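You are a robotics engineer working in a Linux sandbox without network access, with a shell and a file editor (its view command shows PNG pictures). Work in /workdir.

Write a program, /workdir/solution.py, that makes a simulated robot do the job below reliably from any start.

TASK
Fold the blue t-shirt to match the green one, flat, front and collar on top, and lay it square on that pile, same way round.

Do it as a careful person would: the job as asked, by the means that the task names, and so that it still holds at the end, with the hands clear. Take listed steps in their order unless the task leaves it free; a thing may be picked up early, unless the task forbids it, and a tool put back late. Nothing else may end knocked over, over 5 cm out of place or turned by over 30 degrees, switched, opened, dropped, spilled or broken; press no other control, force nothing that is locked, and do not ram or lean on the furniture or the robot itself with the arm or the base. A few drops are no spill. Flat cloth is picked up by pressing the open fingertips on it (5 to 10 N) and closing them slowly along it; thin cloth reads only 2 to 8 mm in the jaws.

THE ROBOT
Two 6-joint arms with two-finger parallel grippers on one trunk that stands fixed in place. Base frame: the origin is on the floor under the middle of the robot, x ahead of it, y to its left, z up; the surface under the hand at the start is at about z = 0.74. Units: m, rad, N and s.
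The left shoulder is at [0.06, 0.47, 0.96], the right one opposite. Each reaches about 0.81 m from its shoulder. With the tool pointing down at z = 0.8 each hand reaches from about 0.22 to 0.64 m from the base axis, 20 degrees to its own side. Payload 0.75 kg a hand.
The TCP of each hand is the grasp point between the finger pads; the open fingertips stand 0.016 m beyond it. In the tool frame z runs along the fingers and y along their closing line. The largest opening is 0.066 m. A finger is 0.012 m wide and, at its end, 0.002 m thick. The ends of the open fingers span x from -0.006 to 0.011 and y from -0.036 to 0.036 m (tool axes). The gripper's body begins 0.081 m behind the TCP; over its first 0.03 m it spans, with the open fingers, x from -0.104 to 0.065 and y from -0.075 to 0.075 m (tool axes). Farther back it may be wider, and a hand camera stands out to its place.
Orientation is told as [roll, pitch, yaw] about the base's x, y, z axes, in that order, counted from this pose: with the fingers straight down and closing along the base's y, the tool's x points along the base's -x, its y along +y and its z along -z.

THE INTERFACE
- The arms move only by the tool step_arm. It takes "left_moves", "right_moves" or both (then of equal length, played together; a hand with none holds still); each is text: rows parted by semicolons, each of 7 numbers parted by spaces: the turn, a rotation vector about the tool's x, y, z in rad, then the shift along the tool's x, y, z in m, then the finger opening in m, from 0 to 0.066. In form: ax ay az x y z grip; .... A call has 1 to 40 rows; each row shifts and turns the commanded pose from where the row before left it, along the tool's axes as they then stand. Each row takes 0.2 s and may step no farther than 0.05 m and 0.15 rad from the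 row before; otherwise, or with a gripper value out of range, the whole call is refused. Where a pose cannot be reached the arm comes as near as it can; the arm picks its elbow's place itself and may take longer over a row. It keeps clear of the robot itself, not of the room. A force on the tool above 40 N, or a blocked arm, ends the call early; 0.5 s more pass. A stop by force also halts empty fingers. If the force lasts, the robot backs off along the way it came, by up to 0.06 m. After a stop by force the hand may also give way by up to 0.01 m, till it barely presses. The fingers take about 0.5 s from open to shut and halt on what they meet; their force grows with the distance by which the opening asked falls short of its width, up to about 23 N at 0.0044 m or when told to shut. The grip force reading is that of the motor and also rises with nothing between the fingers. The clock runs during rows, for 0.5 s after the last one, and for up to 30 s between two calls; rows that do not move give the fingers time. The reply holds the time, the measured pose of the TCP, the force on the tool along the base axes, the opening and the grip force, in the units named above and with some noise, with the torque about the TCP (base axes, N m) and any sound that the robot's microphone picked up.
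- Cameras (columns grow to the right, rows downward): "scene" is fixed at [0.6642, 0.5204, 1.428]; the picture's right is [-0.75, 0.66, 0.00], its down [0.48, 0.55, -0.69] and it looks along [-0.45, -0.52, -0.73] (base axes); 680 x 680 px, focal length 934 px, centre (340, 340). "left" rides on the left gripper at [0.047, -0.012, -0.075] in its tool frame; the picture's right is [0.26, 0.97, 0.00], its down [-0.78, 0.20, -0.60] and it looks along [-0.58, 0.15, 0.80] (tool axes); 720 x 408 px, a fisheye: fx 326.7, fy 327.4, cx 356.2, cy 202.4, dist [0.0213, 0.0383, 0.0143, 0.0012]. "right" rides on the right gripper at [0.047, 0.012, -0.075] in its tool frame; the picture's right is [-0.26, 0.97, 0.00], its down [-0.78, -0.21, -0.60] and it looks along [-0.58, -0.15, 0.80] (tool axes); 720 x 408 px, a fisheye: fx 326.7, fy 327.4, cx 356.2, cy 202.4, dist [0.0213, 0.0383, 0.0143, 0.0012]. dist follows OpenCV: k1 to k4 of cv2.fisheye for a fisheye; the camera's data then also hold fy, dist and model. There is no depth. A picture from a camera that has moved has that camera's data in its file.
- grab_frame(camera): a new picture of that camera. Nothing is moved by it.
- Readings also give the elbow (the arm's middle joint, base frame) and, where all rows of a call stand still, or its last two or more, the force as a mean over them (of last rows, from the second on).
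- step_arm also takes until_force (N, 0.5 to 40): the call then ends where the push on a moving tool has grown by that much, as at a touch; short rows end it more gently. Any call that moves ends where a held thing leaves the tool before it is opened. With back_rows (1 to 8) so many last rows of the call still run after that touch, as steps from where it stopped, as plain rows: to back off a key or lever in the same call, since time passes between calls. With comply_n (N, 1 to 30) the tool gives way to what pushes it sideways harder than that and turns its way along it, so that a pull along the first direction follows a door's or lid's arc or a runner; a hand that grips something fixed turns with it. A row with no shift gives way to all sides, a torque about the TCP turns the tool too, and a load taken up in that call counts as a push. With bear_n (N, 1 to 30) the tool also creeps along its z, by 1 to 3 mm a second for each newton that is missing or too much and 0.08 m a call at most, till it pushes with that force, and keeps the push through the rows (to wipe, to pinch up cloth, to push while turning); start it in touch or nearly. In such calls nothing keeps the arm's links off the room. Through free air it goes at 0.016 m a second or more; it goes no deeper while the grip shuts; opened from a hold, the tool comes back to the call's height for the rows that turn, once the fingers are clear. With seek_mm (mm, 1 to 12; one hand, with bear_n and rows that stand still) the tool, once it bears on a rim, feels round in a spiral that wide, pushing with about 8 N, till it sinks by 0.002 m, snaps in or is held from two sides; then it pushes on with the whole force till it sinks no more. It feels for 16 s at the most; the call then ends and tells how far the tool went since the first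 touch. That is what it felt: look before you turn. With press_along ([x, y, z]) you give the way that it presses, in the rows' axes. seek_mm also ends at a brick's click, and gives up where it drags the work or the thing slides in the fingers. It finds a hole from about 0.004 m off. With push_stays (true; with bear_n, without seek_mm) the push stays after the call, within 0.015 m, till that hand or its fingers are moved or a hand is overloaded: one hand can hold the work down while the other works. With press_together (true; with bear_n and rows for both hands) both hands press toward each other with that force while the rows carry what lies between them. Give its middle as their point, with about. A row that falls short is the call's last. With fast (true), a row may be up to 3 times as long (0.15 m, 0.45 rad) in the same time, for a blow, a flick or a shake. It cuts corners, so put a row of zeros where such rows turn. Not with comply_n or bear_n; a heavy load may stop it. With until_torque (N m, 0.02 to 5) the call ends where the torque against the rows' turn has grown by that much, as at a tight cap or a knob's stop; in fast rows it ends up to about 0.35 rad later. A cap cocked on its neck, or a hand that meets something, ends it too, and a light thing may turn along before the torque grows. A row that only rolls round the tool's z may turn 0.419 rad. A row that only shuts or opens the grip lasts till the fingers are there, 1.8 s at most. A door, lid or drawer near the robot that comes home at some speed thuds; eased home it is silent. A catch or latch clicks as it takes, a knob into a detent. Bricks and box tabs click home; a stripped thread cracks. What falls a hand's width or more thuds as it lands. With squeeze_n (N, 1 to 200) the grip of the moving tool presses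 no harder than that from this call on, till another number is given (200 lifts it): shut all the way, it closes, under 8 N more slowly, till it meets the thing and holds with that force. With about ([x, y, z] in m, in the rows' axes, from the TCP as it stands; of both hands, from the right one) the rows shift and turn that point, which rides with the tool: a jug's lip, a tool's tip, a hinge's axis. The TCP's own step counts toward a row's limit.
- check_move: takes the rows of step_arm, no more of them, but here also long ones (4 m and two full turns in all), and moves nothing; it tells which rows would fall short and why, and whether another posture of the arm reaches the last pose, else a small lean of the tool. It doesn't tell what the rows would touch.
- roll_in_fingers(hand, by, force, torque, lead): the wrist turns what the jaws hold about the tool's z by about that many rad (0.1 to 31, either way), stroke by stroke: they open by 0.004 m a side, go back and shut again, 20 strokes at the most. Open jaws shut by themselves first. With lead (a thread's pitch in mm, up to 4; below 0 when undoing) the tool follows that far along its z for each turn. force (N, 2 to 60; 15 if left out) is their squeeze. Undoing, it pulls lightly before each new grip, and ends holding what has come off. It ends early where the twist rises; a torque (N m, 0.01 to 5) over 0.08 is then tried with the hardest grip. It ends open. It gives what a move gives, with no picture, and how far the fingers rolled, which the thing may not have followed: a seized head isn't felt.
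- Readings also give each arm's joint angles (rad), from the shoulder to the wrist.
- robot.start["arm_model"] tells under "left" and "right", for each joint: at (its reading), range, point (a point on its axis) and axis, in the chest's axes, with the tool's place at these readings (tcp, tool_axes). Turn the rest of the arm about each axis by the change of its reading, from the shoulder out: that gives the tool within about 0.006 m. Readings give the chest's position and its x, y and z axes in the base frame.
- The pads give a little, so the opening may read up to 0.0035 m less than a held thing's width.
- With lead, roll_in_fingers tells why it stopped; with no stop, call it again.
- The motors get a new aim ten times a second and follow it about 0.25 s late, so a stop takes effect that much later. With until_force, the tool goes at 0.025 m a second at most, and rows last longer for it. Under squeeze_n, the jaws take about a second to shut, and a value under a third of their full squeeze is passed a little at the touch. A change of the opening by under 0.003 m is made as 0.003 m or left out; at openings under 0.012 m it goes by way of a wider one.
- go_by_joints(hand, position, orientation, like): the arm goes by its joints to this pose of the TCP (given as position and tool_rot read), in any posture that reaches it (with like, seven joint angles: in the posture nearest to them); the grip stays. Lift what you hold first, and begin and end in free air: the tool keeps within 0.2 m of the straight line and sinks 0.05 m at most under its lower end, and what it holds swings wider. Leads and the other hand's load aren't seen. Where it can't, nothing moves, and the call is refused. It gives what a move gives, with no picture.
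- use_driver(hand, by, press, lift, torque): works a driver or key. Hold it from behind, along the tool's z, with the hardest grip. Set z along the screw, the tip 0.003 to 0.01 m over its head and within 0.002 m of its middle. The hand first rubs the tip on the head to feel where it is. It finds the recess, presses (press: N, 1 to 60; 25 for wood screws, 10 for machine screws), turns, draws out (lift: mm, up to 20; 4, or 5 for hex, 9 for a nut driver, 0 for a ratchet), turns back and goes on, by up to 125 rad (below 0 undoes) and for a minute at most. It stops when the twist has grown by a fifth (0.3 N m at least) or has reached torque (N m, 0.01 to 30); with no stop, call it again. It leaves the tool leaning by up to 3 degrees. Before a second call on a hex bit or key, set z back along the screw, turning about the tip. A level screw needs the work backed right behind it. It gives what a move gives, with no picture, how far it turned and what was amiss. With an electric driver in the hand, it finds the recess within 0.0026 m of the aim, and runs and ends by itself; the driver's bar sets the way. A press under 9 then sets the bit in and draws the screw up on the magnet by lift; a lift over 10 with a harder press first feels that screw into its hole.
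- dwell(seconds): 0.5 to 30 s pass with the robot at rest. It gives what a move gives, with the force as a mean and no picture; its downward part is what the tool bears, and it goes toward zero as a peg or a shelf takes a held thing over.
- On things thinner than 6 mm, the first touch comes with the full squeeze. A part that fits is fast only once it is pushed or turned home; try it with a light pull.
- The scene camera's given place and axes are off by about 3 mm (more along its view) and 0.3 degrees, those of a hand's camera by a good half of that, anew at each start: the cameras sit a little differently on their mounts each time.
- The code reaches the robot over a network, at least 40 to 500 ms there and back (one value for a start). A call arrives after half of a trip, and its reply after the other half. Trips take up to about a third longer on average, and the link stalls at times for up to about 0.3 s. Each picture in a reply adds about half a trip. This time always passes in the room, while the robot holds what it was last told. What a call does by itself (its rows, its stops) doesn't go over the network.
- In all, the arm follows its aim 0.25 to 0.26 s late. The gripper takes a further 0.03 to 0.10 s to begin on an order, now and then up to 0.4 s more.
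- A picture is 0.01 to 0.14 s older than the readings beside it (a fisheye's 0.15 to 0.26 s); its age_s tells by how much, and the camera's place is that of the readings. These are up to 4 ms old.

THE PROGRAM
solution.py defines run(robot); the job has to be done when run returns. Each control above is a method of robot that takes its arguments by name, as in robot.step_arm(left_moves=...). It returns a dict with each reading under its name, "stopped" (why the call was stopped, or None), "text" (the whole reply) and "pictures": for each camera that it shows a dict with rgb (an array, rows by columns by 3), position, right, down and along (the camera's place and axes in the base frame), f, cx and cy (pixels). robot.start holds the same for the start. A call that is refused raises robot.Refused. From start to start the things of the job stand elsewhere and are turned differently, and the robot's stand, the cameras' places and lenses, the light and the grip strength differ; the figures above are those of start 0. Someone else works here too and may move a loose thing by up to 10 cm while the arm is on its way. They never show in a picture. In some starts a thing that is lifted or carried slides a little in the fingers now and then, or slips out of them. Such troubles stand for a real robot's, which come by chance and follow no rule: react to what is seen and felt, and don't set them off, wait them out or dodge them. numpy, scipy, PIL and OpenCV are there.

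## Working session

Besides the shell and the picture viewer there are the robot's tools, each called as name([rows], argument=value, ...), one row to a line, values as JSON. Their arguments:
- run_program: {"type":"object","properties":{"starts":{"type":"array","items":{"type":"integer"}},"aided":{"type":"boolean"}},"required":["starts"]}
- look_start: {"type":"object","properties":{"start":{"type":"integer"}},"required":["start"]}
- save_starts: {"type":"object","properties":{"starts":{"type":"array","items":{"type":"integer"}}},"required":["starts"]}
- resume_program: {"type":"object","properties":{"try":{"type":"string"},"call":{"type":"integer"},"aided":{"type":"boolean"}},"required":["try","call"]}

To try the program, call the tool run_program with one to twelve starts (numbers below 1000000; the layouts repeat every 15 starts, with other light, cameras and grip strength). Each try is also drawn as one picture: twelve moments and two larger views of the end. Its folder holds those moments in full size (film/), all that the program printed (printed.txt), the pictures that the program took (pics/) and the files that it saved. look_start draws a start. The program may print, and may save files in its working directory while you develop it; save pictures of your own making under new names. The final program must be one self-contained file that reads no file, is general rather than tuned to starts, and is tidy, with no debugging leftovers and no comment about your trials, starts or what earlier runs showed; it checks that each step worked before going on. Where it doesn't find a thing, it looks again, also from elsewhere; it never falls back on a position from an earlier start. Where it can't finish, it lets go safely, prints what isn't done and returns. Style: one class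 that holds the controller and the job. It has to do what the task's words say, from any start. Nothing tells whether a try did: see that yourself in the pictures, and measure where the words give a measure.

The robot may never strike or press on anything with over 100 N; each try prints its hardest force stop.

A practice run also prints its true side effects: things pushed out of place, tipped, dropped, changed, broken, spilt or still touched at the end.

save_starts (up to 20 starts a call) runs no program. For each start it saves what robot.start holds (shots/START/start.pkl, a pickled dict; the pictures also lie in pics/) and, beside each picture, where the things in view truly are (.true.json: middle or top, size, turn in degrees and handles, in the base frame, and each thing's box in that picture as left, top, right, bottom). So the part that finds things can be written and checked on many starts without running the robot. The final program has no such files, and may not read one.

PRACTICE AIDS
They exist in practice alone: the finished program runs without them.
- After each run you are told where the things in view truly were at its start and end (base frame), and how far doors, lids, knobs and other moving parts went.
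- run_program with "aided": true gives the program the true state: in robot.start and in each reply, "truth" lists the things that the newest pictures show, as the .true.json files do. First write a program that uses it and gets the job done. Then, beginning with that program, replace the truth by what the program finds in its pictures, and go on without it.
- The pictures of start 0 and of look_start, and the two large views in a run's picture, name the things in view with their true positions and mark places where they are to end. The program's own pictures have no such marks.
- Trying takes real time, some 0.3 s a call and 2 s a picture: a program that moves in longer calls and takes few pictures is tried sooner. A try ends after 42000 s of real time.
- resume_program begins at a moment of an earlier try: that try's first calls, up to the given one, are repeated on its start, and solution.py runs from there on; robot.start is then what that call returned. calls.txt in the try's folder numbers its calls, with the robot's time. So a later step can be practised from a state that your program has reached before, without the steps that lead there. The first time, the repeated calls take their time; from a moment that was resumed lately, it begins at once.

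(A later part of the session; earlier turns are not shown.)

```bash
cd /workdir/dev; sed -n 420,890p main.py
```

```text
        gaps = np.abs(distances(outline(shape), rim))
        return shape, (gaps[gaps < 0.2] < 0.012).mean()

    def viewpoint(self, hand, xy, z, yaw, tilt=0.0):
        """A pose to look from, drawn in toward the shoulder until the hand needs little more lean."""
        p = tilted((max(xy[0], 0.28), xy[1]), z, yaw, tilt, OPEN)
        while strain(hand, p) > 0.025:
            p[:2] -= 0.01 * unit(p[:2] - SHOULDER[hand][:2])
        return p

    def find_blue(self, z, *guesses):
        """Look down on the blue shirt from both sides, and from elsewhere if need be, for the shape that fits it."""
        polygon = outline(guesses[0])
        middle = (polygon.min(0) + polygon.max(0)) / 2
        spread = max(0.155, 0.4 * np.ptp(polygon[:, 1]))
        views = []
        for height, wider, enough in ((1.03, 0.0, 0.82), (1.10, 0.08, 0.72), (1.00, 0.04, 0.62)):
            poses = {hand: self.viewpoint(hand, middle + [0, s * (spread + wider)], height, -s * np.pi / 2)
                     for hand, s in SIDE.items()}
            apart = {hand: np.r_[KEEP, (self.aim[hand][1:] + p[1:]) / 2] for hand, p in poses.items()}
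            apart = {hand: np.r_[p[:2], max(p[2], 0.92), p[3:]] for hand, p in apart.items()}
            self.move(self.lifted(), (apart, FREE), (poses, FREE), rest=2)
            views += [self.look(hand) for hand in SIDE]
            shape, share = max((self.measure(views, BLUE, z, guess, 30) for guess in guesses), key=lambda fit: fit[1])
            if share > enough:
                return shape
        raise RuntimeError("the blue shirt does not lie as it should")

    def find_pile(self, guess, colour=GREEN, give=0.015):
        """Look down on the pile's top shirt with the right hand, and from elsewhere if need be."""
        self.move(self.lifted(), ({"left": self.parked("left")}, FREE))
        frame, views = box(guess)[0], []
        for shift in ((-0.11, 0.02), (-0.05, 0.03), (-0.07, 0.12), (-0.07, -0.12)):
            self.move(({"right": self.viewpoint("right", place(frame, shift), 1.04, wrap(frame[2]), -8)}, FREE), rest=2)
            views.append(self.look("right"))
            if len(views) > 1:
                shape, share = self.measure(views, colour, RIM_ON_PILE[colour], guess, 40, give)
                if share > 0.6:
                    return shape
        raise RuntimeError("the pile cannot be made out")

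    def corner_shift(self, hand, shape, corner, z):
        """How far a corner lies from where it is expected, seen from close by; None if it is not there."""
        polygon = outline(shape)
        points = self.edge_points([self.look(hand)], BLUE, z)
        points = points[np.linalg.norm(points - corner, axis=1) < 0.06]
        if len(points) < 10:
            return None
        shift = 0.02 * robust_fit(lambda x: distances(polygon, points - 0.02 * x), 2)
        return shift if (np.abs(distances(polygon, points - shift)) < 0.008).mean() > 0.5 else None

    def calibrate(self):
        """Find the flat shirt and the pile, and the joints' errors from the shirt's outline."""
        shirt = np.r_[0.25, 0.1, 0.0, LIES_OPEN, LIES_OPEN]
        self.move(({hand: self.viewpoint(hand, (0.40, 0.08 + 0.22 * s), 1.06, -s * np.pi / 2)
                    for hand, s in SIDE.items()}, FREE), rest=2)
        views = [self.look(camera) for camera in ("scene", "left", "right")]
        shirt = self.search(views, BLUE, TABLE, shirt, 60)
        for u, v, z, yaw, tilt in ((0.10, 0.24, 0.92, -80, 25), (0.24, 0.19, 0.94, -10, 0), (0.22, 0.14, 1.02, 60, -15)):
            self.move(({hand: self.viewpoint(hand, place(shirt, (u, s * v)), z, s * rad(yaw), tilt)
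                        for hand, s in SIDE.items()}, FREE), rest=2)
            views += [self.look(hand) for hand in SIDE]
        shirt = self.search(views, BLUE, TABLE, shirt, 30)
        rims = []
        for view in views:
            rays = self.edge_rays(view, BLUE)
            spots, slope = self.on_plane(view, rays, TABLE)
            rays = rays[(slope > 0.4) & (np.abs(distances(outline(shirt), spots)) < 0.1)]
            rims.append(rays[::len(rays) // 120 + 1])

        def unpack(x):
            errors = {"left": JOINT_ERROR * x[:6], "right": JOINT_ERROR * x[6:12]}
            return errors, shirt + np.r_[x[12:15] * [0.05, 0.05, rad(10)], np.zeros(6)]

        def residuals(x):
            errors, moved = unpack(x)
            spots, slopes = zip(*(self.on_plane(v, r, TABLE + 0.002, errors) for v, r in zip(views, rims)))
            spots = (spots[0] + 0.002 * x[15:],) + spots[1:]
            return distances(outline(moved), np.vstack(spots)) * np.concatenate(slopes)

        x = robust_fit(residuals, 17)
        if sum(map(len, rims)) < 300 or np.median(np.abs(residuals(x))) > 0.004:
            raise RuntimeError("the flat blue shirt cannot be made out")
        self.joint_errors, shirt = unpack(x)
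        self.aim = {hand: self.true_pose(hand) for hand in SIDE}
        return shirt

    # Handling cloth

    def pinch(self, shape, grasps, z, depth, over=0.11, back=0.0, seen_again=False):
        """Pinch the cloth with both hands. grasps holds by hand the pose, the corner and the way out of it.

        Each hand first checks on its corner, from as far back as is asked.
        """
        def hover(hand, height):
            p = grasps[hand][0]
            lean = p[4:6] - leaning(450 * back, p[3])
            return pose(p[:2] + shifts[hand] - back * heading(p[3]), TABLE + height, p[3], lean, OPEN)

        shifts = {hand: np.zeros(2) for hand in grasps}
        self.move(self.lifted(TABLE + over), ({hand: hover(hand, over) for hand in shifts}, FREE))
        for attempt in range(3):
            self.move(({hand: hover(hand, 0.05 + back / 3) for hand in shifts}, 0.03), rest=2)
            presses = {}
            for hand in shifts:
                p, corner, out = grasps[hand]
                moved = np.r_[shape[:2] + shifts[hand], shape[2:]]
                shift = self.corner_shift(hand, moved, corner + shifts[hand], z)
                if shift is not None:
                    shifts[hand] = shifts[hand] + shift
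                elif not seen_again:
                    return self.let_go()
                xy = p[:2] + shifts[hand] - 0.004 * unit(p[:2] - SHOULDER[hand][:2]) - 0.004 * attempt * out
                lean = p[4:6] - rad(V["roll"] + 2 * attempt) * out
                presses[hand] = pose(xy, TABLE - depth - 0.002 * attempt, p[3], lean, p[6])
            self.move(({hand: np.r_[p[:2], TABLE + 0.035 + back / 2, p[3:]] for hand, p in presses.items()}, 0.008 + back / 5),
                      ({hand: pose(z=TABLE + 0.01) for hand in presses}, 0.015), (presses, 0.012))
            self.set_grip(presses, 0.0)
            shifts = {hand: shift for hand, shift in shifts.items() if not self.holds(hand)}
            if not shifts:
                return True
            self.move(({hand: pose(z=TABLE + 0.05) for hand in shifts}, 0.03))
        return self.let_go()

    def let_go(self):
        """Open both hands and lift them off. Always False, as it ends a step that went wrong."""
        self.set_grip(SIDE, 0.04)
        self.move(self.lifted())
        return False

    def slide(self, poses, centre, shift, turn, depth, spread=0.0):
        """Press the shut fingers on the cloth and slide it, turning it about a centre."""
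        def key(part, z):
            return {hand: pose(centre + part * shift + (1 + part * spread) * turned(p[:2] - centre, part * turn),
                               TABLE + z, p[3] + part * turn, turned(p[4:6], part * turn), 0.0)
                    for hand, p in poses.items()}

        if self.move(self.lifted(), (key(0, 0.10), FREE), (key(0, 0.03), 0.035), (key(0, -depth), 0.015)):
            self.move(*[(key(part, 0.004 - depth), 0.022) for part in (0.25, 0.5, 0.75, 1.0)])
        self.move(self.lifted(TABLE + 0.10))

    # Folding the sides

    def corner_grasp(self, hand, side, shirt, corner, out, bite):
        """How to pinch a corner of the flat shirt: (pose, corner, way out) and the point held, or None."""
        corner, out = place(shirt, corner * [1, side]), turned(unit(out) * [1, side], shirt[2])
        opening = bite + 0.007
        options = sorted(((turn, tilt) for turn in range(-35, 36, 5) for tilt in range(-14, 45, 2)),
                         key=lambda option: option[0] ** 2 + option[1] ** 2)
        for turn, tilt in options:
            yaw = shirt[2] + wrap(bearing(out) - side * np.pi / 2 - shirt[2]) + rad(turn)
            closing = side * heading(yaw + np.pi / 2)
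            inner = corner - bite * unit(out + closing)
            ahead = np.interp(tilt, [-15, 0, 15], [-0.003, 0.004, 0.011])
            p = tilted(inner + closing * (opening / 2 + 0.001) + ahead * heading(yaw), TABLE - 0.01, yaw, tilt, opening)
            if strain(hand, p) <= 0 and clears_trunk(p):
                return (p, corner, closing), np.abs(local(shirt, inner))
        return None

    def side_grasps(self, side, shirt):
        """By hand, the grasps of one side's cuff (by that side's hand) and hem; None if out of reach."""
        grasps = {hand: self.corner_grasp(hand, side, shirt, CUFF_CORNER, (0.27, 0.96), 0.032) if s == side
                  else self.corner_grasp(hand, side, shirt, HEM_CORNER, (-1, 1), V["hem_bite"])
                  for hand, s in SIDE.items()}
        return grasps if all(grasps.values()) else None

    def bring_in_reach(self, side, shirt):
        """Slide the shirt by the least that lets both hands pinch one side of it."""
        shifts = sorted(((x, y) for x in np.arange(-0.12, 0.13, 0.02) for y in np.arange(-0.12, 0.13, 0.04)),
                        key=lambda shift: np.hypot(shift[0], 1.5 * shift[1]))
        for shift in map(np.array, shifts):
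            if all(self.side_grasps(side, np.r_[shirt[:2] + shift + (spare, 0), shirt[2:]]) for spare in (-0.02, 0.012)):
                break
        else:
            raise RuntimeError("the shirt lies out of reach")
        u, widths = (0.335, np.arange(0.125, 0.21, 0.01)) if shift[0] >= 0 else (0.08, [0.125])
        for v in widths:
            poses = {hand: tilted(place(shirt, (u, v * s)), TABLE, -s * rad(52)) for hand, s in SIDE.items()}
            if all(strain(hand, p + np.r_[shift, np.zeros(5)]) < 0.10 for hand, p in poses.items()):
                break
        self.slide(poses, place(shirt, (u, 0)), shift, 0.0, 0.010, spread=0.04)
        return np.r_[shirt[:2] + shift, shirt[2:]]

    def fold_side(self, side, shirt, grasps, goal, hem, shoulder):
        """Draw the shirt taut to a goal frame by one side and fold that side in, with its crease at these |v|."""
        slant = (shoulder - hem) / SHOULDER_U
        drag, arc = [{} for _ in range(5)], [{} for _ in range(5)]
        for hand, (_, (u, v)) in grasps.items():
            cuff = SIDE[hand] == side
            start = self.aim[hand]
            yaw = start[3] + goal[2] - shirt[2]
            over_pile = cuff and side < 0
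            height, slack = (0.07, 0.02) if over_pile else (0.035, 0.007) if cuff else (0.022, 0.006)
            end = within_reach(hand, tilted(place(goal, (u, side * (v - slack))), TABLE + height, yaw, grip=0.0))
            for key, part in zip(drag, (0.12, 0.3, 0.5, 0.75, 1.0)):
                key[hand] = start + (end - start) * np.array([part, part, 0, part ** 2, part ** 2, part ** 2, 1])
                key[hand][2] = TABLE + height * min(1, 0.5 + part) + (SAG if cuff or side < 0 else SAG / 3)
            flap = v - hem - slant * u
            lean = leaning(0 if cuff else V["hem_lean"], goal[2] + side * np.pi / 2)
            peak = flap * (0.82 if cuff else V["arc"])
            for key, part, rise, sag in zip(arc, (0.275, 0.5, 0.725, 0.9, 0.985), (0.83, 1, 0.85, 0.51, 0.24), (1, 1, 0.5, 0, 0)):
                xy = place(goal, (u + 2 * flap * slant * part, side * (v - 2 * flap * part)))
                z = TABLE + max(height * (part < 0.5), peak * rise, 0.028) + SAG * sag
                key[hand] = pose(xy, z, yaw + (goal[2] - yaw) * part, lean * part, 0.0)
        unfolded = np.r_[goal, shirt[3:]]
        folded = unfolded.copy()
        folded[CREASE[side]] = 0.0, hem, shoulder
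        if self.move(*[(key, 0.025) for key in drag]) and self.move(*[(key, 0.03) for key in arc]):
            self.set_grip(SIDE, 0.03)
            inward = heading(goal[2] - side * np.pi / 2)
            self.move(({hand: pose(self.aim[hand][:2] + V["back"] * inward, self.aim[hand][2] + 0.025) for hand in SIDE}, 0.02))
        else:
            self.move(({hand: np.r_[p[:2], TABLE + 0.03, p[3:]] for hand, p in drag[-1].items()}, 0.03))
            self.let_go()
        return self.find_blue(TABLE + 0.005, folded, unfolded)

    def fold_sides(self, shirt, width):
        """Fold both sides in to a width. The shoulders are kept narrow, as they spread when the packet hangs."""
        first = -1 if shirt[1] > 0 else 1
        for side, y, angle, creases in ((first, 0.005, 6, V["first"]), (-first, 0.025, 0, V["second"])):
            hem, shoulder = width / 2 + np.array(creases)
            if side != first:
                hem += np.clip(width / 2 - 0.007 - shirt[CREASE[first]][1], -0.012, 0.012) / 2
                shoulder += np.clip(width / 2 - 0.009 - shirt[CREASE[first]][2], -0.012, 0.012) / 2
            for attempt in range(5):
                grasps = self.side_grasps(side, shirt)
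                if grasps is None:
                    shirt = self.find_blue(TABLE + 0.005, self.bring_in_reach(side, shirt))
                elif self.pinch(shirt, {hand: grasp for hand, (grasp, _) in grasps.items()}, TABLE + 0.003, 0.011,
                                seen_again=attempt > 1):
                    goal = np.array([V["gx"], side * max(y, side * shirt[1] + 0.022), side * rad(angle)])
                    shirt = self.fold_side(side, shirt, grasps, goal, hem, shoulder)
                else:
                    shirt = self.find_blue(TABLE + 0.005, shirt)
                if not np.isnan(shirt[CREASE[side]]).any():
                    break
            else:
                raise RuntimeError("a side of the shirt could not be folded in")
        return shirt

    # Folding the hem up and turning the packet

    def pinch_end(self, shape, bite, inset, tilt, splay, z, over):
        """Pinch a folded shape across its near corners. Gives the shape and, by hand, the place held in its box."""
        for attempt in range(3):
            frame, grasps = box(shape)[0], {}
            ahead = np.sign(np.cos(frame[2]))
            for (hand, s), corner in zip(SIDE.items(), near_corners(shape)[::int(ahead)]):
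                out = -heading(frame[2] - s * rad(splay))
                xy = corner + turned((bite, -s * ahead * inset), frame[2]) + (bite / 2 + 0.007) * out
                p = facing(hand, xy, TABLE, bearing(ahead * heading(frame[2])), tilt, 0.0, splay, bite + 0.014)
                grasps[hand] = p, corner, out
            if self.pinch(shape, grasps, z, 0.003, over, back=0.04, seen_again=attempt > 0):
                held = {hand: local(frame, p[:2]) for hand, (p, _, _) in grasps.items()}
                wider = np.linalg.norm((self.aim["left"] - self.aim["right"])[:2]) - np.linalg.norm(held["left"] - held["right"])
                return shape, {hand: held[hand] + (0, s * ahead * wider / 2) for hand, s in SIDE.items()}
            shape = self.find_blue(z - 0.002, shape)
        raise RuntimeError("the end of the folded shirt could not be pinched")

    def fold_hem(self, strip):
        """Lift the hem, which draws the collar nearer, and lay it just short of the shoulders."""
        end = 0.279 - V["hem_gap"]
        way = [(0.0, 0.04, 0), (-0.015, 0.10, 0), (-0.045, 0.175, 0), (end - 0.252, 0.168, 0), (end - 0.18, 0.168, 0.3),
               (end - 0.099, 0.129, 0.6), (end - 0.036, 0.076, 0.9), (end, 0.04, 1)]
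        for _ in range(3):
            strip, _ = self.pinch_end(strip, 0.034, 0.024, 36, V["splay"], TABLE + 0.008, 0.11)
            angle = box(strip)[0][2]
            keys = [({hand: facing(hand, self.aim[hand][:2] + turned((u, 0.003 * s), angle), TABLE + z, angle, 36,
                                   V["hem_pitch"] * part, V["splay"] * (1 - part))
                      for hand, s in SIDE.items()}, 0.025 if u < 0 else 0.035) for u, z, part in way]
            if self.move(*keys[:3], rest=1) and self.move(*keys[3:]):
                self.set_grip(SIDE, 0.03)
                self.move(({hand: pose(self.aim[hand][:2] + turned((0.02, 0.02 * s), angle), self.aim[hand][2] + 0.04)
                            for hand, s in SIDE.items()}, 0.02))
            else:
                self.move(*keys[1::-1])
                self.let_go()
            cuts = [(FOLDED[0], strip[CREASE[side]][1:].mean(), strip[CREASE[side]][2]) for side in (1, -1)]
            packet = np.r_[strip[:2] - 0.12 * heading(angle), strip[2], np.ravel(cuts)]
            strip = self.find_blue(TABLE + 0.01, packet, strip)
            if box(strip)[1][0] < 0.6 * LENGTH:
                return strip
        raise RuntimeError("the hem could not be folded up")

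    def turn_packet(self, packet, goal):
        """Turn the packet clockwise on the table, in strokes, until it lies at a goal frame."""
        for _ in range(5):
            frame = box(packet)[0]
            shift, turn = goal[:2] - frame[:2], wrap(goal[2] - frame[2] + rad(120)) - rad(120)
            if abs(turn) < rad(13) and np.abs(shift).max() < 0.022:
                return packet
            strokes = np.ceil(abs(turn) / rad(110))
            shift, turn = shift / strokes, turn / strokes
            if strokes > 1:
                shift[0] = max(shift[0], 0.41 - frame[0])
            line = rad(85) - 1.08 * turn / 2
            poses = {hand: pose(frame[:2] + 0.066 * s * heading(line), TABLE, line - np.pi / 2, leaning(-21 * s, line))
                     for hand, s in SIDE.items()}
            self.slide(poses, frame[:2], shift, 1.08 * turn, 0.002)
            packet = self.find_blue(TABLE + 0.01, carried(packet, frame, frame + np.r_[shift, turn]), packet)
        raise RuntimeError("the folded shirt could not be turned round")

    # Moving the pile

    @staticmethod
    def overreach(frames, size):
        """By how much a pile lies beyond where both hands can lay a shirt on it."""
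        far, near = (np.linalg.norm(place(frames, (u, 0.07)) - SHOULDER["left"][:2], axis=-1)
                     for u in (size[0] / 2 + 0.018, 0.038 - size[0] / 2))
        return np.maximum.reduce([far - 0.758, near - 0.695, (0.355 - frames[..., 0]) / 3])

    @staticmethod
    def pushed(frames, pushes, part=1.0):
        """Where the pile lies after a part of a push, which is [face, length, turn, slant] along an arc."""
        face, length, turn, slant = np.moveaxis(pushes, -1, 0)
        course = frames[..., 2] + face + slant + part * turn / 2
        shift = (part * length * np.sinc(part * turn / (2 * np.pi)))[..., None] * heading(course)
        return frames + np.concatenate([shift, (part * turn + 0 * course)[..., None]], -1)

    @staticmethod
    def pusher(frames, size, pushes, gap, tilt):
        """The right hand's pose for a push: so far off the face's middle that the pile turns as wanted."""
        face, length, turn, slant = np.moveaxis(pushes, -1, 0)
        depth = np.abs(heading(face)) @ size / 2
        yaw = wrap(frames[..., 2] + face)[..., None]
        offset = -(0.0064 * turn / length + depth * np.sin(slant)) / np.cos(slant)
        xy = frames[..., :2] + turned(np.stack([-depth - gap, offset], -1), yaw[..., 0])
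        return np.concatenate([xy, TABLE + 0.008 + 0 * yaw, yaw, leaning(tilt, yaw[..., 0]), OPEN + 0 * yaw], -1)

    def effort(self, frames, size, pushes):
        """A cost for pushes that grows with their length and bend, and steeply where the hand cannot follow."""
        cost = 0.02 + pushes[..., 1:] ** [1, 2, 2] @ [0.05, 0.01, 0.1]
        for at, gap in ((frames, 0.04), (self.pushed(frames, pushes), 0.0)):
            poses = [self.pusher(at, size, pushes, gap, tilt) for tilt in (0, 35)]
            cramped = 0.275 + 0.06 * np.maximum(np.cos(poses[0][..., 3]), 0) - poses[0][..., 0]
            cost = cost + 3 * np.maximum(np.maximum(np.minimum(*(strain("right", p) for p in poses)), cramped), 0)
        return cost

    def plan_push(self, frame, size, cost):
        """The first of the one or two pushes that leave the pile where it costs least, and that frame."""
        face, length, bend, slant = qmc.Halton(4, scramble=False).random(12000).T[[2, 0, 1, 3]]
        face, length = np.floor(3 * face - 1) * np.pi / 2, 0.015 + 0.3 * length
        turn = (2 * bend - 1) * np.minimum(length * np.where(face == 0, 4.0, 6.5), 0.9)
        pushes = np.stack([face, length, turn, rad(13 * slant - 5)], -1)
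        ends, efforts, few = self.pushed(frame, pushes), self.effort(frame, size, pushes), pushes[:400]
        later = self.pushed(ends[:400, None], few)
        costs = np.r_[efforts + cost(ends),
                      (efforts[:400, None] + self.effort(ends[:400, None], size, few) + cost(later)).ravel()]
        best = costs.argmin()
        return np.vstack([pushes, few.repeat(400, 0)])[best], np.vstack([ends, *later])[best]

    def plan_fetch(self, frame, size):
        """The push toward a frame at which both hands reach the pile with room beside it, and that frame."""
        def cost(ends):
            edge = np.maximum(*(place(ends, size / 2 * [u, 1])[..., 1] for u in (-1, 1)))
            return (5 * np.maximum(self.overreach(ends, size) + 0.011, 0) + np.maximum(ends[..., 0] - 0.46, 0)
                    + 0.3 * edge + 0.3 * (ends[..., 2] - rad(9)) ** 2)

        return self.plan_push(frame, size, cost)

    def push_pile(self, frame, size, push):
        """Push the pile with the right hand's open fingers. Gives the frame to expect."""
        def key(part, gap, rise, step):
            tilts = np.arange(-4, 41, 2)
            options = np.array([self.pusher(self.pushed(frame, push, part), size, push, gap, tilt) for tilt in tilts])
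            options[:, 2] += rise
            costs = np.maximum(strain("right", options), 0) + 0.0005 * np.abs(tilts - (20 if push[0] else 0))
            return {"right": options[costs.argmin()]}, step

        if self.move(self.lifted(0.92), ({"left": self.parked("left")}, FREE),
                     key(0, 0.04, 0.15, FREE), key(0, 0.04, 0.04, 0.04), key(0, 0.04, -0.003, 0.02)):
            self.move(*[key(part, 0.005, 0.0, 0.02) for part in np.linspace(0, 1, int(push[1] / 0.018) + 2)])
        self.move(key(1, 0.03, 0.004, 0.02), key(1, 0.04, 0.15, 0.04))
        return self.pushed(frame, push)

    def fetch_pile(self, pile):
        """Push the pile until both hands reach it. Gives its shape."""
        for _ in range(4):
            frame, size = box(pile)
            if self.overreach(frame, size) < 0:
                break
            pile = self.find_pile(carried(pile, frame, self.push_pile(frame, size, self.plan_fetch(frame, size)[0])))
        return pile

    def return_pile(self, pile, home, top, colour):
        """Push the pile back to where it lay, following it by the shirt on top."""
        def distance(ends):
            return np.linalg.norm((ends - home) * [1, 1, 0.07], axis=-1)

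        frame, size = box(pile)
        for _ in range(4):
            if distance(frame) < 0.025:
                break
            before, expected = box(top)[0], self.push_pile(frame, size, self.plan_push(frame, size, distance)[0])
            top = self.find_pile(carried(top, frame, expected), colour, give=0.0)
            frame = carried(frame, before, box(top)[0])
        if distance(frame) > 0.035:
            raise RuntimeError("the pile is not back in its place")

    # Laying the packet on the pile

    def lay_on_pile(self, packet, pile):
        """Lift the packet by its fold, let it hang and lay it down from the pile's far edge."""
        packet, held = self.pinch_end(packet, V["bite"], V["inset"], 33, 0, TABLE + 0.011, 0.14)
        (start, (length, _)), (frame, size) = box(packet), box(pile)
        held = {hand: held[hand] * [1, -1] + (0, 0.003 * s) for hand, s in SIDE.items()}
        hang = length - 0.012
        top = PILE_TOP + hang + 0.03

        def key(at, u, z, pitch, tilt=20, wider=0.0):
            return {hand: facing(hand, place(at, held[hand] + (u, s * wider)), z, wrap(at[2]), 33 if s > 0 else tilt, pitch)
                    for hand, s in SIDE.items()}

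        middle = sum(held.values()) / 2
        over = np.r_[(self.aim["left"] + self.aim["right"])[:2] / 2 + turned(middle, start[2]), start[2] + np.pi]
        far, near = size[0] / 2 + length / 2 + V["u0"] - 0.005, V["end"]
        keys = [(key(over, u, z, V["p0"] * part, 33), 0.03)
                for u, z, part in ((0, 0.79, 0.2), (-0.01, 0.87, 0.5), (-0.027, 0.94, 0.8), (-0.04, top, 1))]
        lower = []
        for part in (0.04, 0.2, 0.4, 0.6, 0.78, 0.92, 1.0):
            height = (1 - part) * (1 - V["taut"]) + V["taut"] * np.sqrt(1 - part ** 2) * (1 - 0.3 * part ** 2)
            z = PILE_TOP + 0.022 + hang * height - 0.035 * (1 - part)
            lower.append((key(frame, far + (near - far) * part, z, V["p0"] + (V["pe"] - V["p0"]) * part), 0.022))
        if not (self.move(*keys) and self.move((key(frame, far, top, V["p0"]), 0.025), rest=2) and self.move(*lower)):
            self.move(({hand: pose(z=PILE_TOP + 0.06) for hand in SIDE}, 0.03))
            self.let_go()
            raise RuntimeError("the folded shirt slipped out of the fingers")
        self.set_grip(SIDE, V["op"])
        self.move((key(frame, near - V["cm"], PILE_TOP + 0.05, V["pe"], wider=0.012), 0.015),
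                  (key(frame, near - V["cm"], 0.92, 0, wider=0.04), 0.04))
        return self.find_pile(carried(packet, start, frame), BLUE)

    # The job

    def do_job(self):
        shirt = self.calibrate()
        pile = self.find_pile(np.r_[0.12, -0.33, 0.0, FOLDED, FOLDED])
        frame, size = box(pile)
        packet = self.fold_hem(self.fold_sides(self.find_blue(TABLE + 0.003, shirt), size[1]))
        edge = place(self.plan_fetch(frame, size)[1], size / 2 * [[-1, 1], [1, 1]])
        beside = max(0.08, np.interp(0.47, *edge.T) + 0.185, edge[:, 1].max() + 0.125)
        packet = self.turn_packet(packet, np.array([0.37, beside, np.pi]))
        pile = self.find_pile(pile)
        home = box(pile)[0]
        pile = top = self.fetch_pile(pile)
        colour = GREEN
        try:
            if self.overreach(*box(pile)) > 0.01:
                raise RuntimeError("the pile could not be pushed within reach of both hands")
            top, colour = self.lay_on_pile(packet, pile), BLUE
        finally:
            self.return_pile(pile, home, top, colour)

    def run(self):
        try:
            self.do_job()
        except (RuntimeError, self.robot.Refused) as trouble:
            print("Not done:", trouble)
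            self.let_go()
        self.move(self.lifted(0.95), ({hand: self.parked(hand) for hand in SIDE}, FREE))


def run(robot):
    ShirtFolder(robot).run()
```

```bash
cd /workdir/dev; cat wrap.py; cat variants.py; cat mk.sh; cat show.py; cat score.py; cat fin.py; cat lg.py; cat fake2.py
```

```text
# ---- development wrapper ----
import pickle as _pk, time as _tm, traceback as _tb
_LOG=open('log.txt','w'); _PICS=[]; _TAG=['start']; _T={}; _t0=_tm.time(); _F=[None]
np.set_printoptions(suppress=True,precision=3,linewidth=250)
def print(*a): _LOG.write(' '.join(str(x) for x in a)+'\n'); _LOG.flush()
def _deg(a): return np.round(np.degrees(a),1)
def _save():
    if _F[0] is not None and not _FAKE: _pk.dump(_PICS,open('log.pkl','wb'))
class _Spy:
    def __init__(s,r): s.r=r; s.start=r.start; s.Refused=r.Refused; s.n=0; s.last=r.start; s.note(r.start)
    def note(s,r):
        for o in r.get('truth') or []: _T[o['name'].split()[-2]]=o
    def step_arm(s,**k):
        s.n+=1; s.last=r=s.r.step_arm(**k)
        extra=[x for x in r['text'].split('\n') if 'stopped' in x or 'out of reach' in x]
        if extra: print('SHORT',_TAG[0],s.n,extra)
        return r
    def grab_frame(s,camera,debug=''):
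        s.n+=1; r=s.r.grab_frame(camera=camera); s.note(r); p=r['pictures'][camera]; f=_F[0]
        if not _FAKE:
            _PICS.append(dict(tag=_TAG[0]+debug,cam=camera,n=s.n,pic={k:v for k,v in p.items() if k!='rgb'},read={'truth':r.get('truth')},last={k:v for k,v in s.last.items() if k not in('pictures','arm_model','truth')},
                sent=dict(f.sent),err=dict(f.joint_errors),jpg=cv2.imencode('.jpg',p['rgb'],[cv2.IMWRITE_JPEG_QUALITY,85 if debug else 95,cv2.IMWRITE_JPEG_SAMPLING_FACTOR,cv2.IMWRITE_JPEG_SAMPLING_FACTOR_444])[1].tobytes()))
        return r
def _state(f,tag,hands=SIDE):
    for h in hands:
        p=f.true_pose(h); print(f"  {tag:10s} c={f.robot.n} t={f.reply['time_s']} w={_tm.time()-_t0:.0f} {h[0]} tip={p[:3].round(3).tolist()} rot={_deg(p[3:6]).round().astype(int).tolist()} err={np.round((p-f.aim[h])[:3]*1000).astype(int).tolist()} F={f.reply[h+'_ft_force']} o={f.reply[h+'_opening']}")
def _truth():
    b=_T.get('blue')
    if b: print('  truth',_TAG[0],b['own_corners'],'neck',b['neck'],'top',b['top_z'],'c',b['corners'])
def _shape(s):
    o=f'fr={s[:2].round(3).tolist()} {_deg(s[2])} cuts={np.round(s[3:]*1000).tolist()}'
    if not np.isnan(s).any(): fr,sz=box(s); o+=f' box={fr[:2].round(3).tolist()} {_deg(wrap(fr[2]))} {sz.round(3).tolist()}'
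    return o
class _Dev(ShirtFolder):
    def tag(s,t): _TAG[0]=t
    def calibrate(s):
        s.tag('cal'); r=super().calibrate(); print('CAL',{h:_deg(e).tolist() for h,e in s.joint_errors.items()},_shape(r),'t',s.reply['time_s']); _truth(); return r
    def measure(s,views,colour,z,guess,sweep,*a):
        r,share=super().measure(views,colour,z,guess,sweep,*a)
        if _PICS and _PICS[-1].get('fit',{}).get('share',-1)>=share: print('  other',round(share,2)); return r,share
        if _FAKE and share<0.6: return r,share
        if _PICS: _PICS[-1]['fit']=dict(n=len(views),colour=colour,z=z,guess=guess,sweep=sweep,shape=r,share=share)
        print('FIT',_TAG[0],'blue' if colour==BLUE else 'green',len(views),round(share,2),_shape(r),f't={s.reply["time_s"]} w={_tm.time()-_t0:.0f} c={s.robot.n}')
        if colour==BLUE: _truth()
        if z>0.76: print('  pile',{k:(_T[k]['centre'][:2],_T[k]['yaw']+90) for k in('green','red') if k in _T})
        _save(); return r,share
    def corner_shift(s,hand,shape,corner,z):
        r=super().corner_shift(hand,shape,corner,z); print('  shift',_TAG[0],hand,None if r is None else np.round(r*1000))
        if _PICS: _PICS[-1]['corner']=dict(shape=shape,corner=corner,z=z,shift=r)
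        return r
    def snap(s,t,cams=('scene','left','right')):
        for c in cams: s.robot.grab_frame(c,t)
        _truth()
    def set_grip(s,hands,opening):
        _state(s,_TAG[0]+('press' if opening==0 else 'down'),hands); s.snap('press' if opening==0 else 'down',tuple(hands) if opening==0 else ('scene','left','right')); super().set_grip(hands,opening)
        if opening==0: _state(s,_TAG[0]+'shut',hands); s.snap('shut',tuple(hands))
    def move(s,*k,**kw):
        r=super().move(*k,**kw)
        if all(s.aim[h][6]==0 and s.holds(h) for h in SIDE) and not _FAKE: _state(s,_TAG[0]+'held'); s.snap('held')
        return r
    def side_grasps(s,side,*a):
        if _TAG[0]!='pre' or not s.bringing: s.tag('L' if side>0 else 'R')
        return super().side_grasps(side,*a)
    bringing=False
    def fold_side(s,side,*a): print('CREASE',side,np.round(a[3:],3)); print('GRASP',{h:(g[0][0][:2].round(3).tolist(),_deg(g[0][0][3:6]).tolist(),g[1].round(3).tolist()) for h,g in a[1].items()},'goal',a[2]); return super().fold_side(side,*a)
    def fold_sides(s,*a):
        if V.get('stop')=='look': raise RuntimeError('stop')
        return super().fold_sides(*a)
    def bring_in_reach(s,*a): s.tag('pre'); s.bringing=True; r=super().bring_in_reach(*a); s.bringing=False; print('BRING',(r-a[1])[:2]); return r
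    def fold_hem(s,*a): s.tag('H'); return super().fold_hem(*a)
    def turn_packet(s,*a): s.tag('W'); print('TURN goal',a[1]); return super().turn_packet(*a)
    def push_pile(s,frame,size,push): s.tag('P'); r=super().push_pile(frame,size,push); print('PUSH',frame[:2],_deg(frame[2]),'goal',r[:2],_deg(r[2]),'expect',r[:2],_deg(r[2])); print('  push',_deg(push[0]),push[1].round(3),_deg(push[2:])); return r
    def lay_on_pile(s,*a): s.tag('T'); return super().lay_on_pile(*a)
_VARS=VARIANTS
def run(robot):
    global _FAKE; _FAKE=type(robot).__name__=='Fake2'
    V.update(_VARS.get('all',{})); V.update(_VARS.get(robot.start['left_position'][1],{})); print(V)
    f=_F[0]=_Dev(_Spy(robot))
    if _FAKE: robot.attach(f)
    try: f.run(); f.tag('end'); f.snap('',('scene',)); print('END',f.reply['time_s'],_T)
    except Exception: print(_tb.format_exc())
    finally: _save()
_K=[.3821,.2256,.2633,.3554,.3826,.1375,.1806,.1555,.245,.2651,.3841,.2657,.2262,.4006,.2509]
_H=dict(hem_pitch=0)
VARIANTS={_K[4]:_H,_K[3]:_H,_K[9]:_H,_K[10]:_H,_K[5]:_H}
#!/bin/bash
cd /workdir/dev; (cat main.py; echo; cat variants.py; cat wrap.py) > ../solution.py
import sys,numpy as np,cv2
from sheet import *
import main as M
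from scipy.spatial.transform import Rotation as Rot
def cam(e,err=None):
    p=e['pic']; C=np.array(p['position'],float); R=camR(p); h=e['cam']
    if h=='scene': return R,C
    f=M.ShirtFolder.__new__(M.ShirtFolder); f.reply=e['last']; read=f.read_pose(h,e['sent'][h]); tw=(err or e['err'])[h]@M.joint_twists(h,read); T=Rot.from_rotvec(tw[:3]).as_matrix()
    return T@R, read[:3]+tw[3:]+T@(C-read[:3])
def poly(im,e,P,z,col,R,C):
    Q=np.vstack([np.linspace(a,b,8) for a,b in zip(P,np.roll(P,-1,0))]); uv=project(e['pic'],np.c_[Q,np.full(len(Q),z)],R,C)
    cv2.polylines(im,[np.round(uv*4).astype(np.int32)],True,col,1,cv2.LINE_AA,2)
def label(im,t): cv2.putText(im,t,(5,15),0,0.5,(255,0,0),1); return im
def name(run): return run.split('start')[1]
def fits(run,tags=None,scale=1,colour=None):
    L=load(run); out=[]
    for i,e in enumerate(L):
        if 'fit' in e and (not tags or e['tag'] in tags) and (colour is None or e['fit']['colour']==colour):
            f=e['fit']
            for v in L[i-min(f['n'],2)+1:i+1]:
                im=bright(v['pic']['rgb']); R,C=cam(v)
                if f['shape'] is not None: poly(im,v,M.outline(f['shape']),f['z'],(255,255,0),R,C)
                else: poly(im,v,M.outline(f['guess']),f['z'],(255,0,0),R,C)
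                out.append(label(cv2.resize(im,None,fx=scale,fy=scale,interpolation=cv2.INTER_AREA),f"{name(run)} {v['tag']} {v['cam'][0]} {v['n']}"))
    return out
def top(e,c,z,half=0.17,res=0.001):
    R,C=cam(e); return bright(ortho(e['pic'],z,(c[0]-half,c[0]+half),(c[1]-half,c[1]+half),res,R,C))
def crop(e,c,z=0.78,half=110,scale=1.5):
    u,v=project(e['pic'],np.array([c[0],c[1],z])); im=cv2.copyMakeBorder(bright(e['pic']['rgb']),300,300,300,300,0); u=int(np.clip(u,-150,800))+300; v=int(np.clip(v,-150,800))+300
    return cv2.resize(im[v-half:v+half,u-half:u+half],None,fx=scale,fy=scale,interpolation=cv2.INTER_CUBIC)
def merged(run,i,half=(0.27,0.27),res=0.0016,c=None,draw=True):
    L=load(run); e=L[i]; f=e['fit']; sh=f['shape'] if f['shape'] is not None else f['guess']; P=M.outline(sh); c=(P.min(0)+P.max(0))/2 if c is None else np.array(c)
    x=(c[0]-half[0],c[0]+half[0]); y=(c[1]-half[1],c[1]+half[1]); ims=[]
    for v in L[i-1:i+1]:
        R,C=cam(v); p=dict(v['pic']); p['rgb']=bright(p['rgb']); im=ortho(p,f['z'],x,y,res,R,C); ok=cv2.erode((im.max(-1)>95).astype(np.uint8),np.ones((5,5)))>0
        Y=np.arange(y[1],y[0],-res)[None,:]+0*ok; ims.append((im,ok*(1/(0.01+np.abs(Y-C[1])))))
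    im=np.where((ims[0][1]>ims[1][1])[...,None],ims[0][0],ims[1][0]).copy()
    if draw:
        for q in P: cv2.circle(im,(int((y[1]-q[1])/res),int((x[1]-q[0])/res)),1,(255,255,0),-1)
    return label(im,f"{name(run)} {e['tag']} {e['n']}"+(' NONE' if f['shape'] is None else ''))
def fitidx(run,tags,colour=M.BLUE): return [i for i,e in enumerate(load(run)) if 'fit' in e and e['tag'] in tags and e['fit']['colour']==colour]
def single(run,i,k=0,half=(0.15,0.15),res=0.0011):
    L=load(run); e=L[i]; f=e['fit']; sh=f['shape'] if f['shape'] is not None else f['guess']; P=M.outline(sh); c=(P.min(0)+P.max(0))/2
    x=(c[0]-half[0],c[0]+half[0]); y=(c[1]-half[1],c[1]+half[1]); v=L[i-k]; R,C=cam(v); p=dict(v['pic']); p['rgb']=bright(p['rgb']); im=ortho(p,f['z'],x,y,res,R,C)
    for q in P: cv2.circle(im,(int((y[1]-q[1])/res),int((x[1]-q[0])/res)),1,(255,255,0),-1)
    return label(im,f"{name(run)} {e['tag']} {v['cam'][0]} {e['n']}"+(' NONE' if f['shape'] is None else ''))
def corners(run,tags,scale=0.63,cams=('left','right')):
    out=[]
    for e in load(run):
        if 'corner' in e and e['tag'] in tags and e['cam'] in cams:
            k=e['corner']; im=bright(e['pic']['rgb']); R,C=cam(e); P=M.outline(k['shape']); poly(im,e,P,k['z'],(255,0,0),R,C)
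            if k['shift'] is not None: poly(im,e,P+k['shift'],k['z'],(255,255,0),R,C)
            out.append(label(cv2.resize(im,None,fx=scale,fy=scale,interpolation=cv2.INTER_AREA),f"{name(run)} {e['tag']} {e['cam'][0]} {e['n']}"))
    return out
import re,ast,sys,numpy as np
from lg import runs
import main as M
P=[(.499,-.256,7),(.572,-.359,-22),(.411,-.404,8),(.457,-.265,-22),(.378,-.325,-9),(.44,-.46,31),(.468,-.355,14),(.467,-.42,-12),(.40,-.335,2),(.441,-.314,3),(.421,-.257,1),(.454,-.301,-19),(.514,-.313,-2),(.394,-.259,6),(.456,-.423,-15)]
def end(r):
    t=open(f'/workdir/runs/{r}/log.txt').read(); m=re.search(r'^END (\S+) (.*)',t,re.M)
    return t,(ast.literal_eval(m[2]) if m else None),(m[1] if m else '')
def line(r):
    t,T,tm=end(r); k=int(r.split('start')[1]); notes=re.findall(r'^(Not done.*|Traceback|SHORT \S+)',t,re.M)
    if not T or 'blue' not in T or 'green' not in T: return f'{k:3d} '+str(notes)
    b,g=T['blue'],T['green']; fr=np.r_[g['centre'][:2],np.radians(g['yaw']+90)]; loc=lambda p:M.local(fr,np.array(p)[...,:2])*1000
    c=loc(b['corners']); far=c[np.argsort(c[:,0])[2:]]; near=c[np.argsort(c[:,0])[:2]]; far=far[np.argsort(-far[:,1])]; near=near[np.argsort(-near[:,1])]; n=loc(b['neck']); own=loc(b['own_corners'])
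    L,R=max(far[0,1],near[0,1]),min(far[1,1],near[1,1]); un=near[:,0].min(); uf=max(n[0]+14,far[:,0].max(),own[:,0].max())
    ang=np.degrees(M.bearing(far.mean(0)-near.mean(0))); h=P[k%15]
    return (f'{k:3d} len {uf-un:4.0f} wid sh {far[0,1]-far[1,1]:4.0f} fold {near[0,1]-near[1,1]:4.0f} | edges far {uf-114.5:+4.0f} near {-un-114.5:+4.0f} L {L-94.5:+4.0f} R {-R-94.5:+4.0f} | neck v {n[1]-(L+R)/2:+3.0f} ang {ang:+4.1f} skew {near[0,0]-near[1,0]:+3.0f} hem u {own[0,0]-n[0]:+4.0f} {own[1,0]-n[0]:+4.0f} v {own[0,1]:+4.0f} {own[1,1]:+4.0f} top {(b["top_z"]-.782)*1000:3.0f} open {b["lies_open"]}'
      f' | pile {np.hypot(fr[0]-h[0],fr[1]-h[1])*1000:3.0f} {np.degrees(fr[2])-h[2]:+3.0f} t={tm} {notes or ""}')
if __name__=='__main__':
    for n in sys.argv[1:]:
        for r in runs(n): print(line(r))
import sys
from show import *
from lg import runs
ims=[]
for r in runs(sys.argv[1]):
    ii=fitidx(r,['T']) or fitidx(r,['W','H'])
    if ii: ims.append(single(r,ii[-1],1,(0.16,0.16),0.0009))
tile(ims,4)
import re,ast,numpy as np,glob
np.set_printoptions(suppress=True,precision=3,linewidth=200)
def truth(run):
    T={}
    for l in open(f'/workdir/runs/{run}/log.txt'):
        m=re.match(r'  truth (\S+) (\[\[.*?\]\]) neck (\[.*?\]) top (\S+) c (.*)',l)
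        if m: T[m[1]]=dict(own=np.array(ast.literal_eval(m[2])),neck=np.array(ast.literal_eval(m[3])),top=float(m[4]),c=np.array(ast.literal_eval(m[5])))
    return T
def hands(run):
    H={}
    for l in open(f'/workdir/runs/{run}/log.txt'):
        m=re.match(r'(\S+) +.*? ([lr]) tip=(\[.*?\]) .*err=(\[.*?\]) rerr.* o=(\S+)',l)
        if m: H[m[1],m[2]]=dict(tip=np.array(ast.literal_eval(m[3])),o=float(m[5]),line=l)
    return H
def dirs(a): return np.array([np.cos(a),np.sin(a)]),np.array([-np.sin(a),np.cos(a)])
def uv(fr,p): U,V=dirs(fr[1]); d=np.asarray(p)[...,:2]-fr[0]; return np.stack([d@U,d@V],-1)
def runs(n): return sorted([r.split('/')[-1] for r in glob.glob(f'/workdir/runs/{n}_*')],key=lambda r:int(r.split('start')[1]))
# kinematic stand-in with drawn pictures; the cloth does what the program expects of it, with noise
import sys,importlib,numpy as np,cv2,time
from fake import *
from geo import rays,camR
sys.path.insert(0,'/workdir')
import solution as S
class Fake2(Fake):
    def __init__(s,i):
        super().__init__(i); s.rng=np.random.default_rng(i); T={o['name'].split()[-2]:o for o in s.start['truth']}; s.start.pop('truth')
        c=np.array(T['blue']['own_corners'])[:,:2]; d=c[2]+c[1]-c[3]-c[0]
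        s.blue=np.r_[(c[0]+c[1])/2,np.arctan2(d[1],d[0])-np.pi/2,[np.nan]*6]; s.bz=0.742
        P=[(.499,-.256,7),(.572,-.359,-22),(.411,-.404,8),(.457,-.265,-22),(.378,-.325,-9),(.44,-.46,31),(.468,-.355,14),(.467,-.42,-12),(.40,-.335,2),(.441,-.314,3),(.421,-.257,1),(.454,-.301,-19),(.514,-.313,-2),(.394,-.259,6),(.456,-.423,-15)][i%15]
        g=np.r_[0,0,0,S.FOLDED,S.FOLDED]; s.green=S.carried(g,S.box(g)[0],np.array([P[0],P[1],np.radians(P[2])]))
        s.dq={h:s.rng.normal(size=6)*np.radians([.9,.4,.4,2.5,1.3,3]) for h in s.p}; s.cam={}
        for c,p in s.start['pictures'].items():
            H,W=p['rgb'].shape[:2]; r=rays(p,np.stack(np.meshgrid(np.arange(W),np.arange(H)),-1)).astype(np.float32)
            if c=='scene': s.cam[c]=(r,None,None,None); continue
            m=cv2.morphologyEx((p['rgb'].max(-1)<0.3*np.percentile(p['rgb'],95)).astype(np.uint8),cv2.MORPH_CLOSE,np.ones((9,9)))>0; m[:95]=False
            s.cam[c]=(r,s.R[c].T@(p['position']-s.p[c]),s.R[c].T@camR(p),m)
    def rep(s): s.start['truth']=0; r=super().rep(); s.start.pop('truth'); r['text']=''; return r
    def grab_frame(s,camera):
        s.t+=0.15; r,c0,R0_,m=s.cam[camera]; p=dict(s.start['pictures'][camera]); C,R=p['position'],camR(p)
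        if m is not None:
            h=camera; a=s.arm[h]; x0,Q0=a.fk(a.q)[:2]; x1,Q1=a.fk(a.q+s.dq[h])[:2]; Q=Q1@Q0.T@s.R[h]; x=s.p[h]+x1-x0
            C,R=x+Q@c0,Q@R0_; Rr=s.R[h]@R0_; p.update(position=s.p[h]+s.R[h]@c0,right=Rr[:,0],down=Rr[:,1],along=Rr[:,2])
        d=r@R.T.astype(np.float32); im=np.empty(r.shape,np.uint8); im[:]=(200,190,170)
        for shape,z,col in sorted(((s.green,0.777,(84,115,72)),(s.blue,s.bz,(80,115,145))),key=lambda t:t[1]):
            k=(z-C[2])/np.minimum(d[...,2],-0.01); M=cv2.fillPoly(np.zeros((1200,1800),np.uint8),[np.round((S.outline(shape)[:,::-1]+[0.9,0])*16000).astype(np.int32)],1,shift=4)
            im[cv2.remap(M,((C[1]+d[...,1]*k+0.9)*1000).astype(np.float32),((C[0]+d[...,0]*k)*1000).astype(np.float32),cv2.INTER_NEAREST)>0]=col
        if m is not None: im[m]=(35,33,30)
        p['rgb']=im; s.pic=im; return {'pictures':{camera:p}}
    def noisy(s,sh,k=1):
        m=np.r_[S.outline(sh).mean(0),0]; return S.carried(sh,m,m+s.rng.normal(size=3)*[.006,.006,.04]*k)
    def attach(s,f):
        s.f=f; fb,fp,pp=f.find_blue,f.find_pile,f.push_pile
        def find_blue(z,g,*a):
            if S._TAG[0]!='cal': s.blue=s.noisy(g); s.bz=z
            return fb(z,g,*a)
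        def push_pile(fr,size,goal):
            r=pp(fr,size,goal); r2=r+s.rng.normal(size=3)*[.006,.006,.04]; s.green=S.carried(s.green,fr,r2)
            if s.bz>0.78: s.blue=S.carried(s.blue,fr,r2)
            return r
        def find_pile(g,colour=S.GREEN,*a,**k):
            if colour==S.BLUE and s.bz<0.78: s.blue=s.noisy(g); s.bz=0.792
            return fp(g,colour,*a,**k)
        f.find_blue,f.find_pile,f.push_pile=find_blue,find_pile,push_pile
if __name__=='__main__':
    for i in sys.argv[1:]:
        f=Fake2(int(i)); t=time.time(); S.print('=====',i,{h:np.degrees(d).round(1).tolist() for h,d in f.dq.items()},f.blue[:3],S.box(f.green)[0]); S._TAG[0]='start'; S.run(f); print(i,'time',round(f.t),'cpu',round(time.time()-t))
```

```bash
cd /workdir/dev; python score.py 016; python fin.py 016; cat sheet.py | head -40
```

```text
  0 len  279 wid sh  157 fold  197 | edges far  +53 near   -3 L  -21 R  +29 | neck v +120 ang +1.2 skew -34 hem u  +75  +88 v  -56  +55 top  43 open 0.35 | pile   9  +0 t=222.2 ['SHORT H']
  1 len  245 wid sh  188 fold  170 | edges far  +18 near   -1 L  -14 R  +14 | neck v  +2 ang -2.2 skew  +6 hem u  -72  -76 v  +50  -95 top  39 open 0.33 | pile  12 +13 t=265.9 
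  2 len  227 wid sh  170 fold  160 | edges far   -8 near   +6 L   -5 R   +3 | neck v -14 ang -6.2 skew +11 hem u  -29  -49 v  +36  -76 top  46 open 0.27 | pile   8  -1 t=233.1 
  3 len  247 wid sh  210 fold  159 | edges far  +14 near   +5 L   +4 R  +17 | neck v -15 ang -0.6 skew  -0 hem u  -73  -69 v +101  -98 top  38 open 0.33 | pile  32 +10 t=260.8 
  5 len  242 wid sh  181 fold  160 | edges far   +6 near   +7 L  -26 R  +19 | neck v  +8 ang -3.1 skew  -5 hem u  -46  -52 v  +59  -63 top  36 open 0.31 | pile  21  -6 t=263.4 
  8 len  231 wid sh  201 fold  161 | edges far   +1 near   +1 L  -11 R  +24 | neck v  +7 ang -6.1 skew  +4 hem u  -53  -53 v  +72  -82 top  40 open 0.31 | pile   7  -1 t=216.1 
  9 len  237 wid sh  176 fold  163 | edges far   -2 near  +10 L  +13 R  -12 | neck v +25 ang +5.4 skew -12 hem u  -33  -48 v  +73  -64 top  38 open 0.29 | pile   7  -2 t=201.7 
 11 len  261 wid sh  131 fold  128 | edges far -197 near +229 L +355 R -318 | neck v -57 ang +25.9 skew -51 hem u   +9  +81 v +315 +281 top  -3 open 0.25 | pile  20  -1 t=425.1 ['SHORT R', 'SHORT R', 'SHORT R', 'SHORT R', 'SHORT R', 'SHORT R', 'SHORT R', 'SHORT R', 'SHORT R', 'SHORT R', 'SHORT R', 'SHORT R', 'SHORT R', 'SHORT R', 'SHORT R', 'SHORT R', 'SHORT R', 'SHORT R', 'SHORT R', 'SHORT R', 'SHORT R', 'SHORT R', 'SHORT R', 'SHORT R', 'SHORT R', 'SHORT R', 'SHORT R', 'Not done: the end of the folded shirt could not be pinched']
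 19 len  244 wid sh  181 fold  159 | edges far  +16 near   -1 L   -6 R   -3 | neck v  -0 ang +1.4 skew  -9 hem u  -47  -39 v  +97  -84 top  33 open 0.31 | pile   8  +1 t=189.9 
 21 len  228 wid sh  182 fold  166 | edges far   +8 near   -9 L  -16 R  +11 | neck v  -1 ang -2.8 skew  +0 hem u  -57  -38 v  +48  -75 top  44 open 0.29 | pile  14  -1 t=209.4 
 22 len  237 wid sh  182 fold  159 | edges far   -6 near  +14 L  -17 R  +15 | neck v  -3 ang -4.2 skew  +3 hem u  -53  -32 v  +49  -79 top  37 open 0.3 | pile  12  +1 t=298.8 
 25 len  230 wid sh  181 fold  161 | edges far  -23 near  +25 L +339 R -332 | neck v  +5 ang +7.2 skew  -9 hem u  -22  -78 v +307 +425 top  -3 open 0.27 | pile   4  -4 t=225.7 ['SHORT T', 'Not done: the folded shirt slipped out of the fingers']
import sys,pickle,numpy as np,cv2
from geo import *
CACHE={}
def load(run):
    if run not in CACHE:
        if len(CACHE)>2: CACHE.clear()
        L=pickle.load(open(f'/workdir/runs/{run}/log.pkl','rb'))
        for e in L:
            if 'jpg' in e: e['pic']['rgb']=cv2.imdecode(np.frombuffer(e.pop('jpg'),np.uint8),1)
        CACHE[run]=L
    return CACHE[run]
def things(e): return {o['name'].split()[-2]:o for o in e['read'].get('truth') or []}
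def bright(im): return np.clip(im*(235/max(np.percentile(im,97),60)),0,255).astype(np.uint8)
def sheet(run,cam,tags=None,scale=1.0):
    ims=[]
    for e in load(run):
        if e['cam'] in cam.split(',') and (not tags or e['tag'] in tags):
            im=cv2.resize(bright(e['pic']['rgb']),None,fx=scale,fy=scale,interpolation=cv2.INTER_AREA)
            cv2.putText(im,run.split('start')[1]+' '+e['tag']+' '+e['cam'][0],(5,15),0,0.5,(255,0,0),1); ims.append(im)
    return ims
def tile(ims,cols,out='/tmp/a.png'):
    H=max(i.shape[0] for i in ims); W=max(i.shape[1] for i in ims)
    ims=[cv2.copyMakeBorder(i,0,H-i.shape[0],0,W-i.shape[1],0) for i in ims]
    while len(ims)%cols: ims.append(np.zeros_like(ims[0]))
    cv2.imwrite(out,np.vstack([np.hstack(ims[i:i+cols]) for i in range(0,len(ims),cols)])[:,:,::-1])
```

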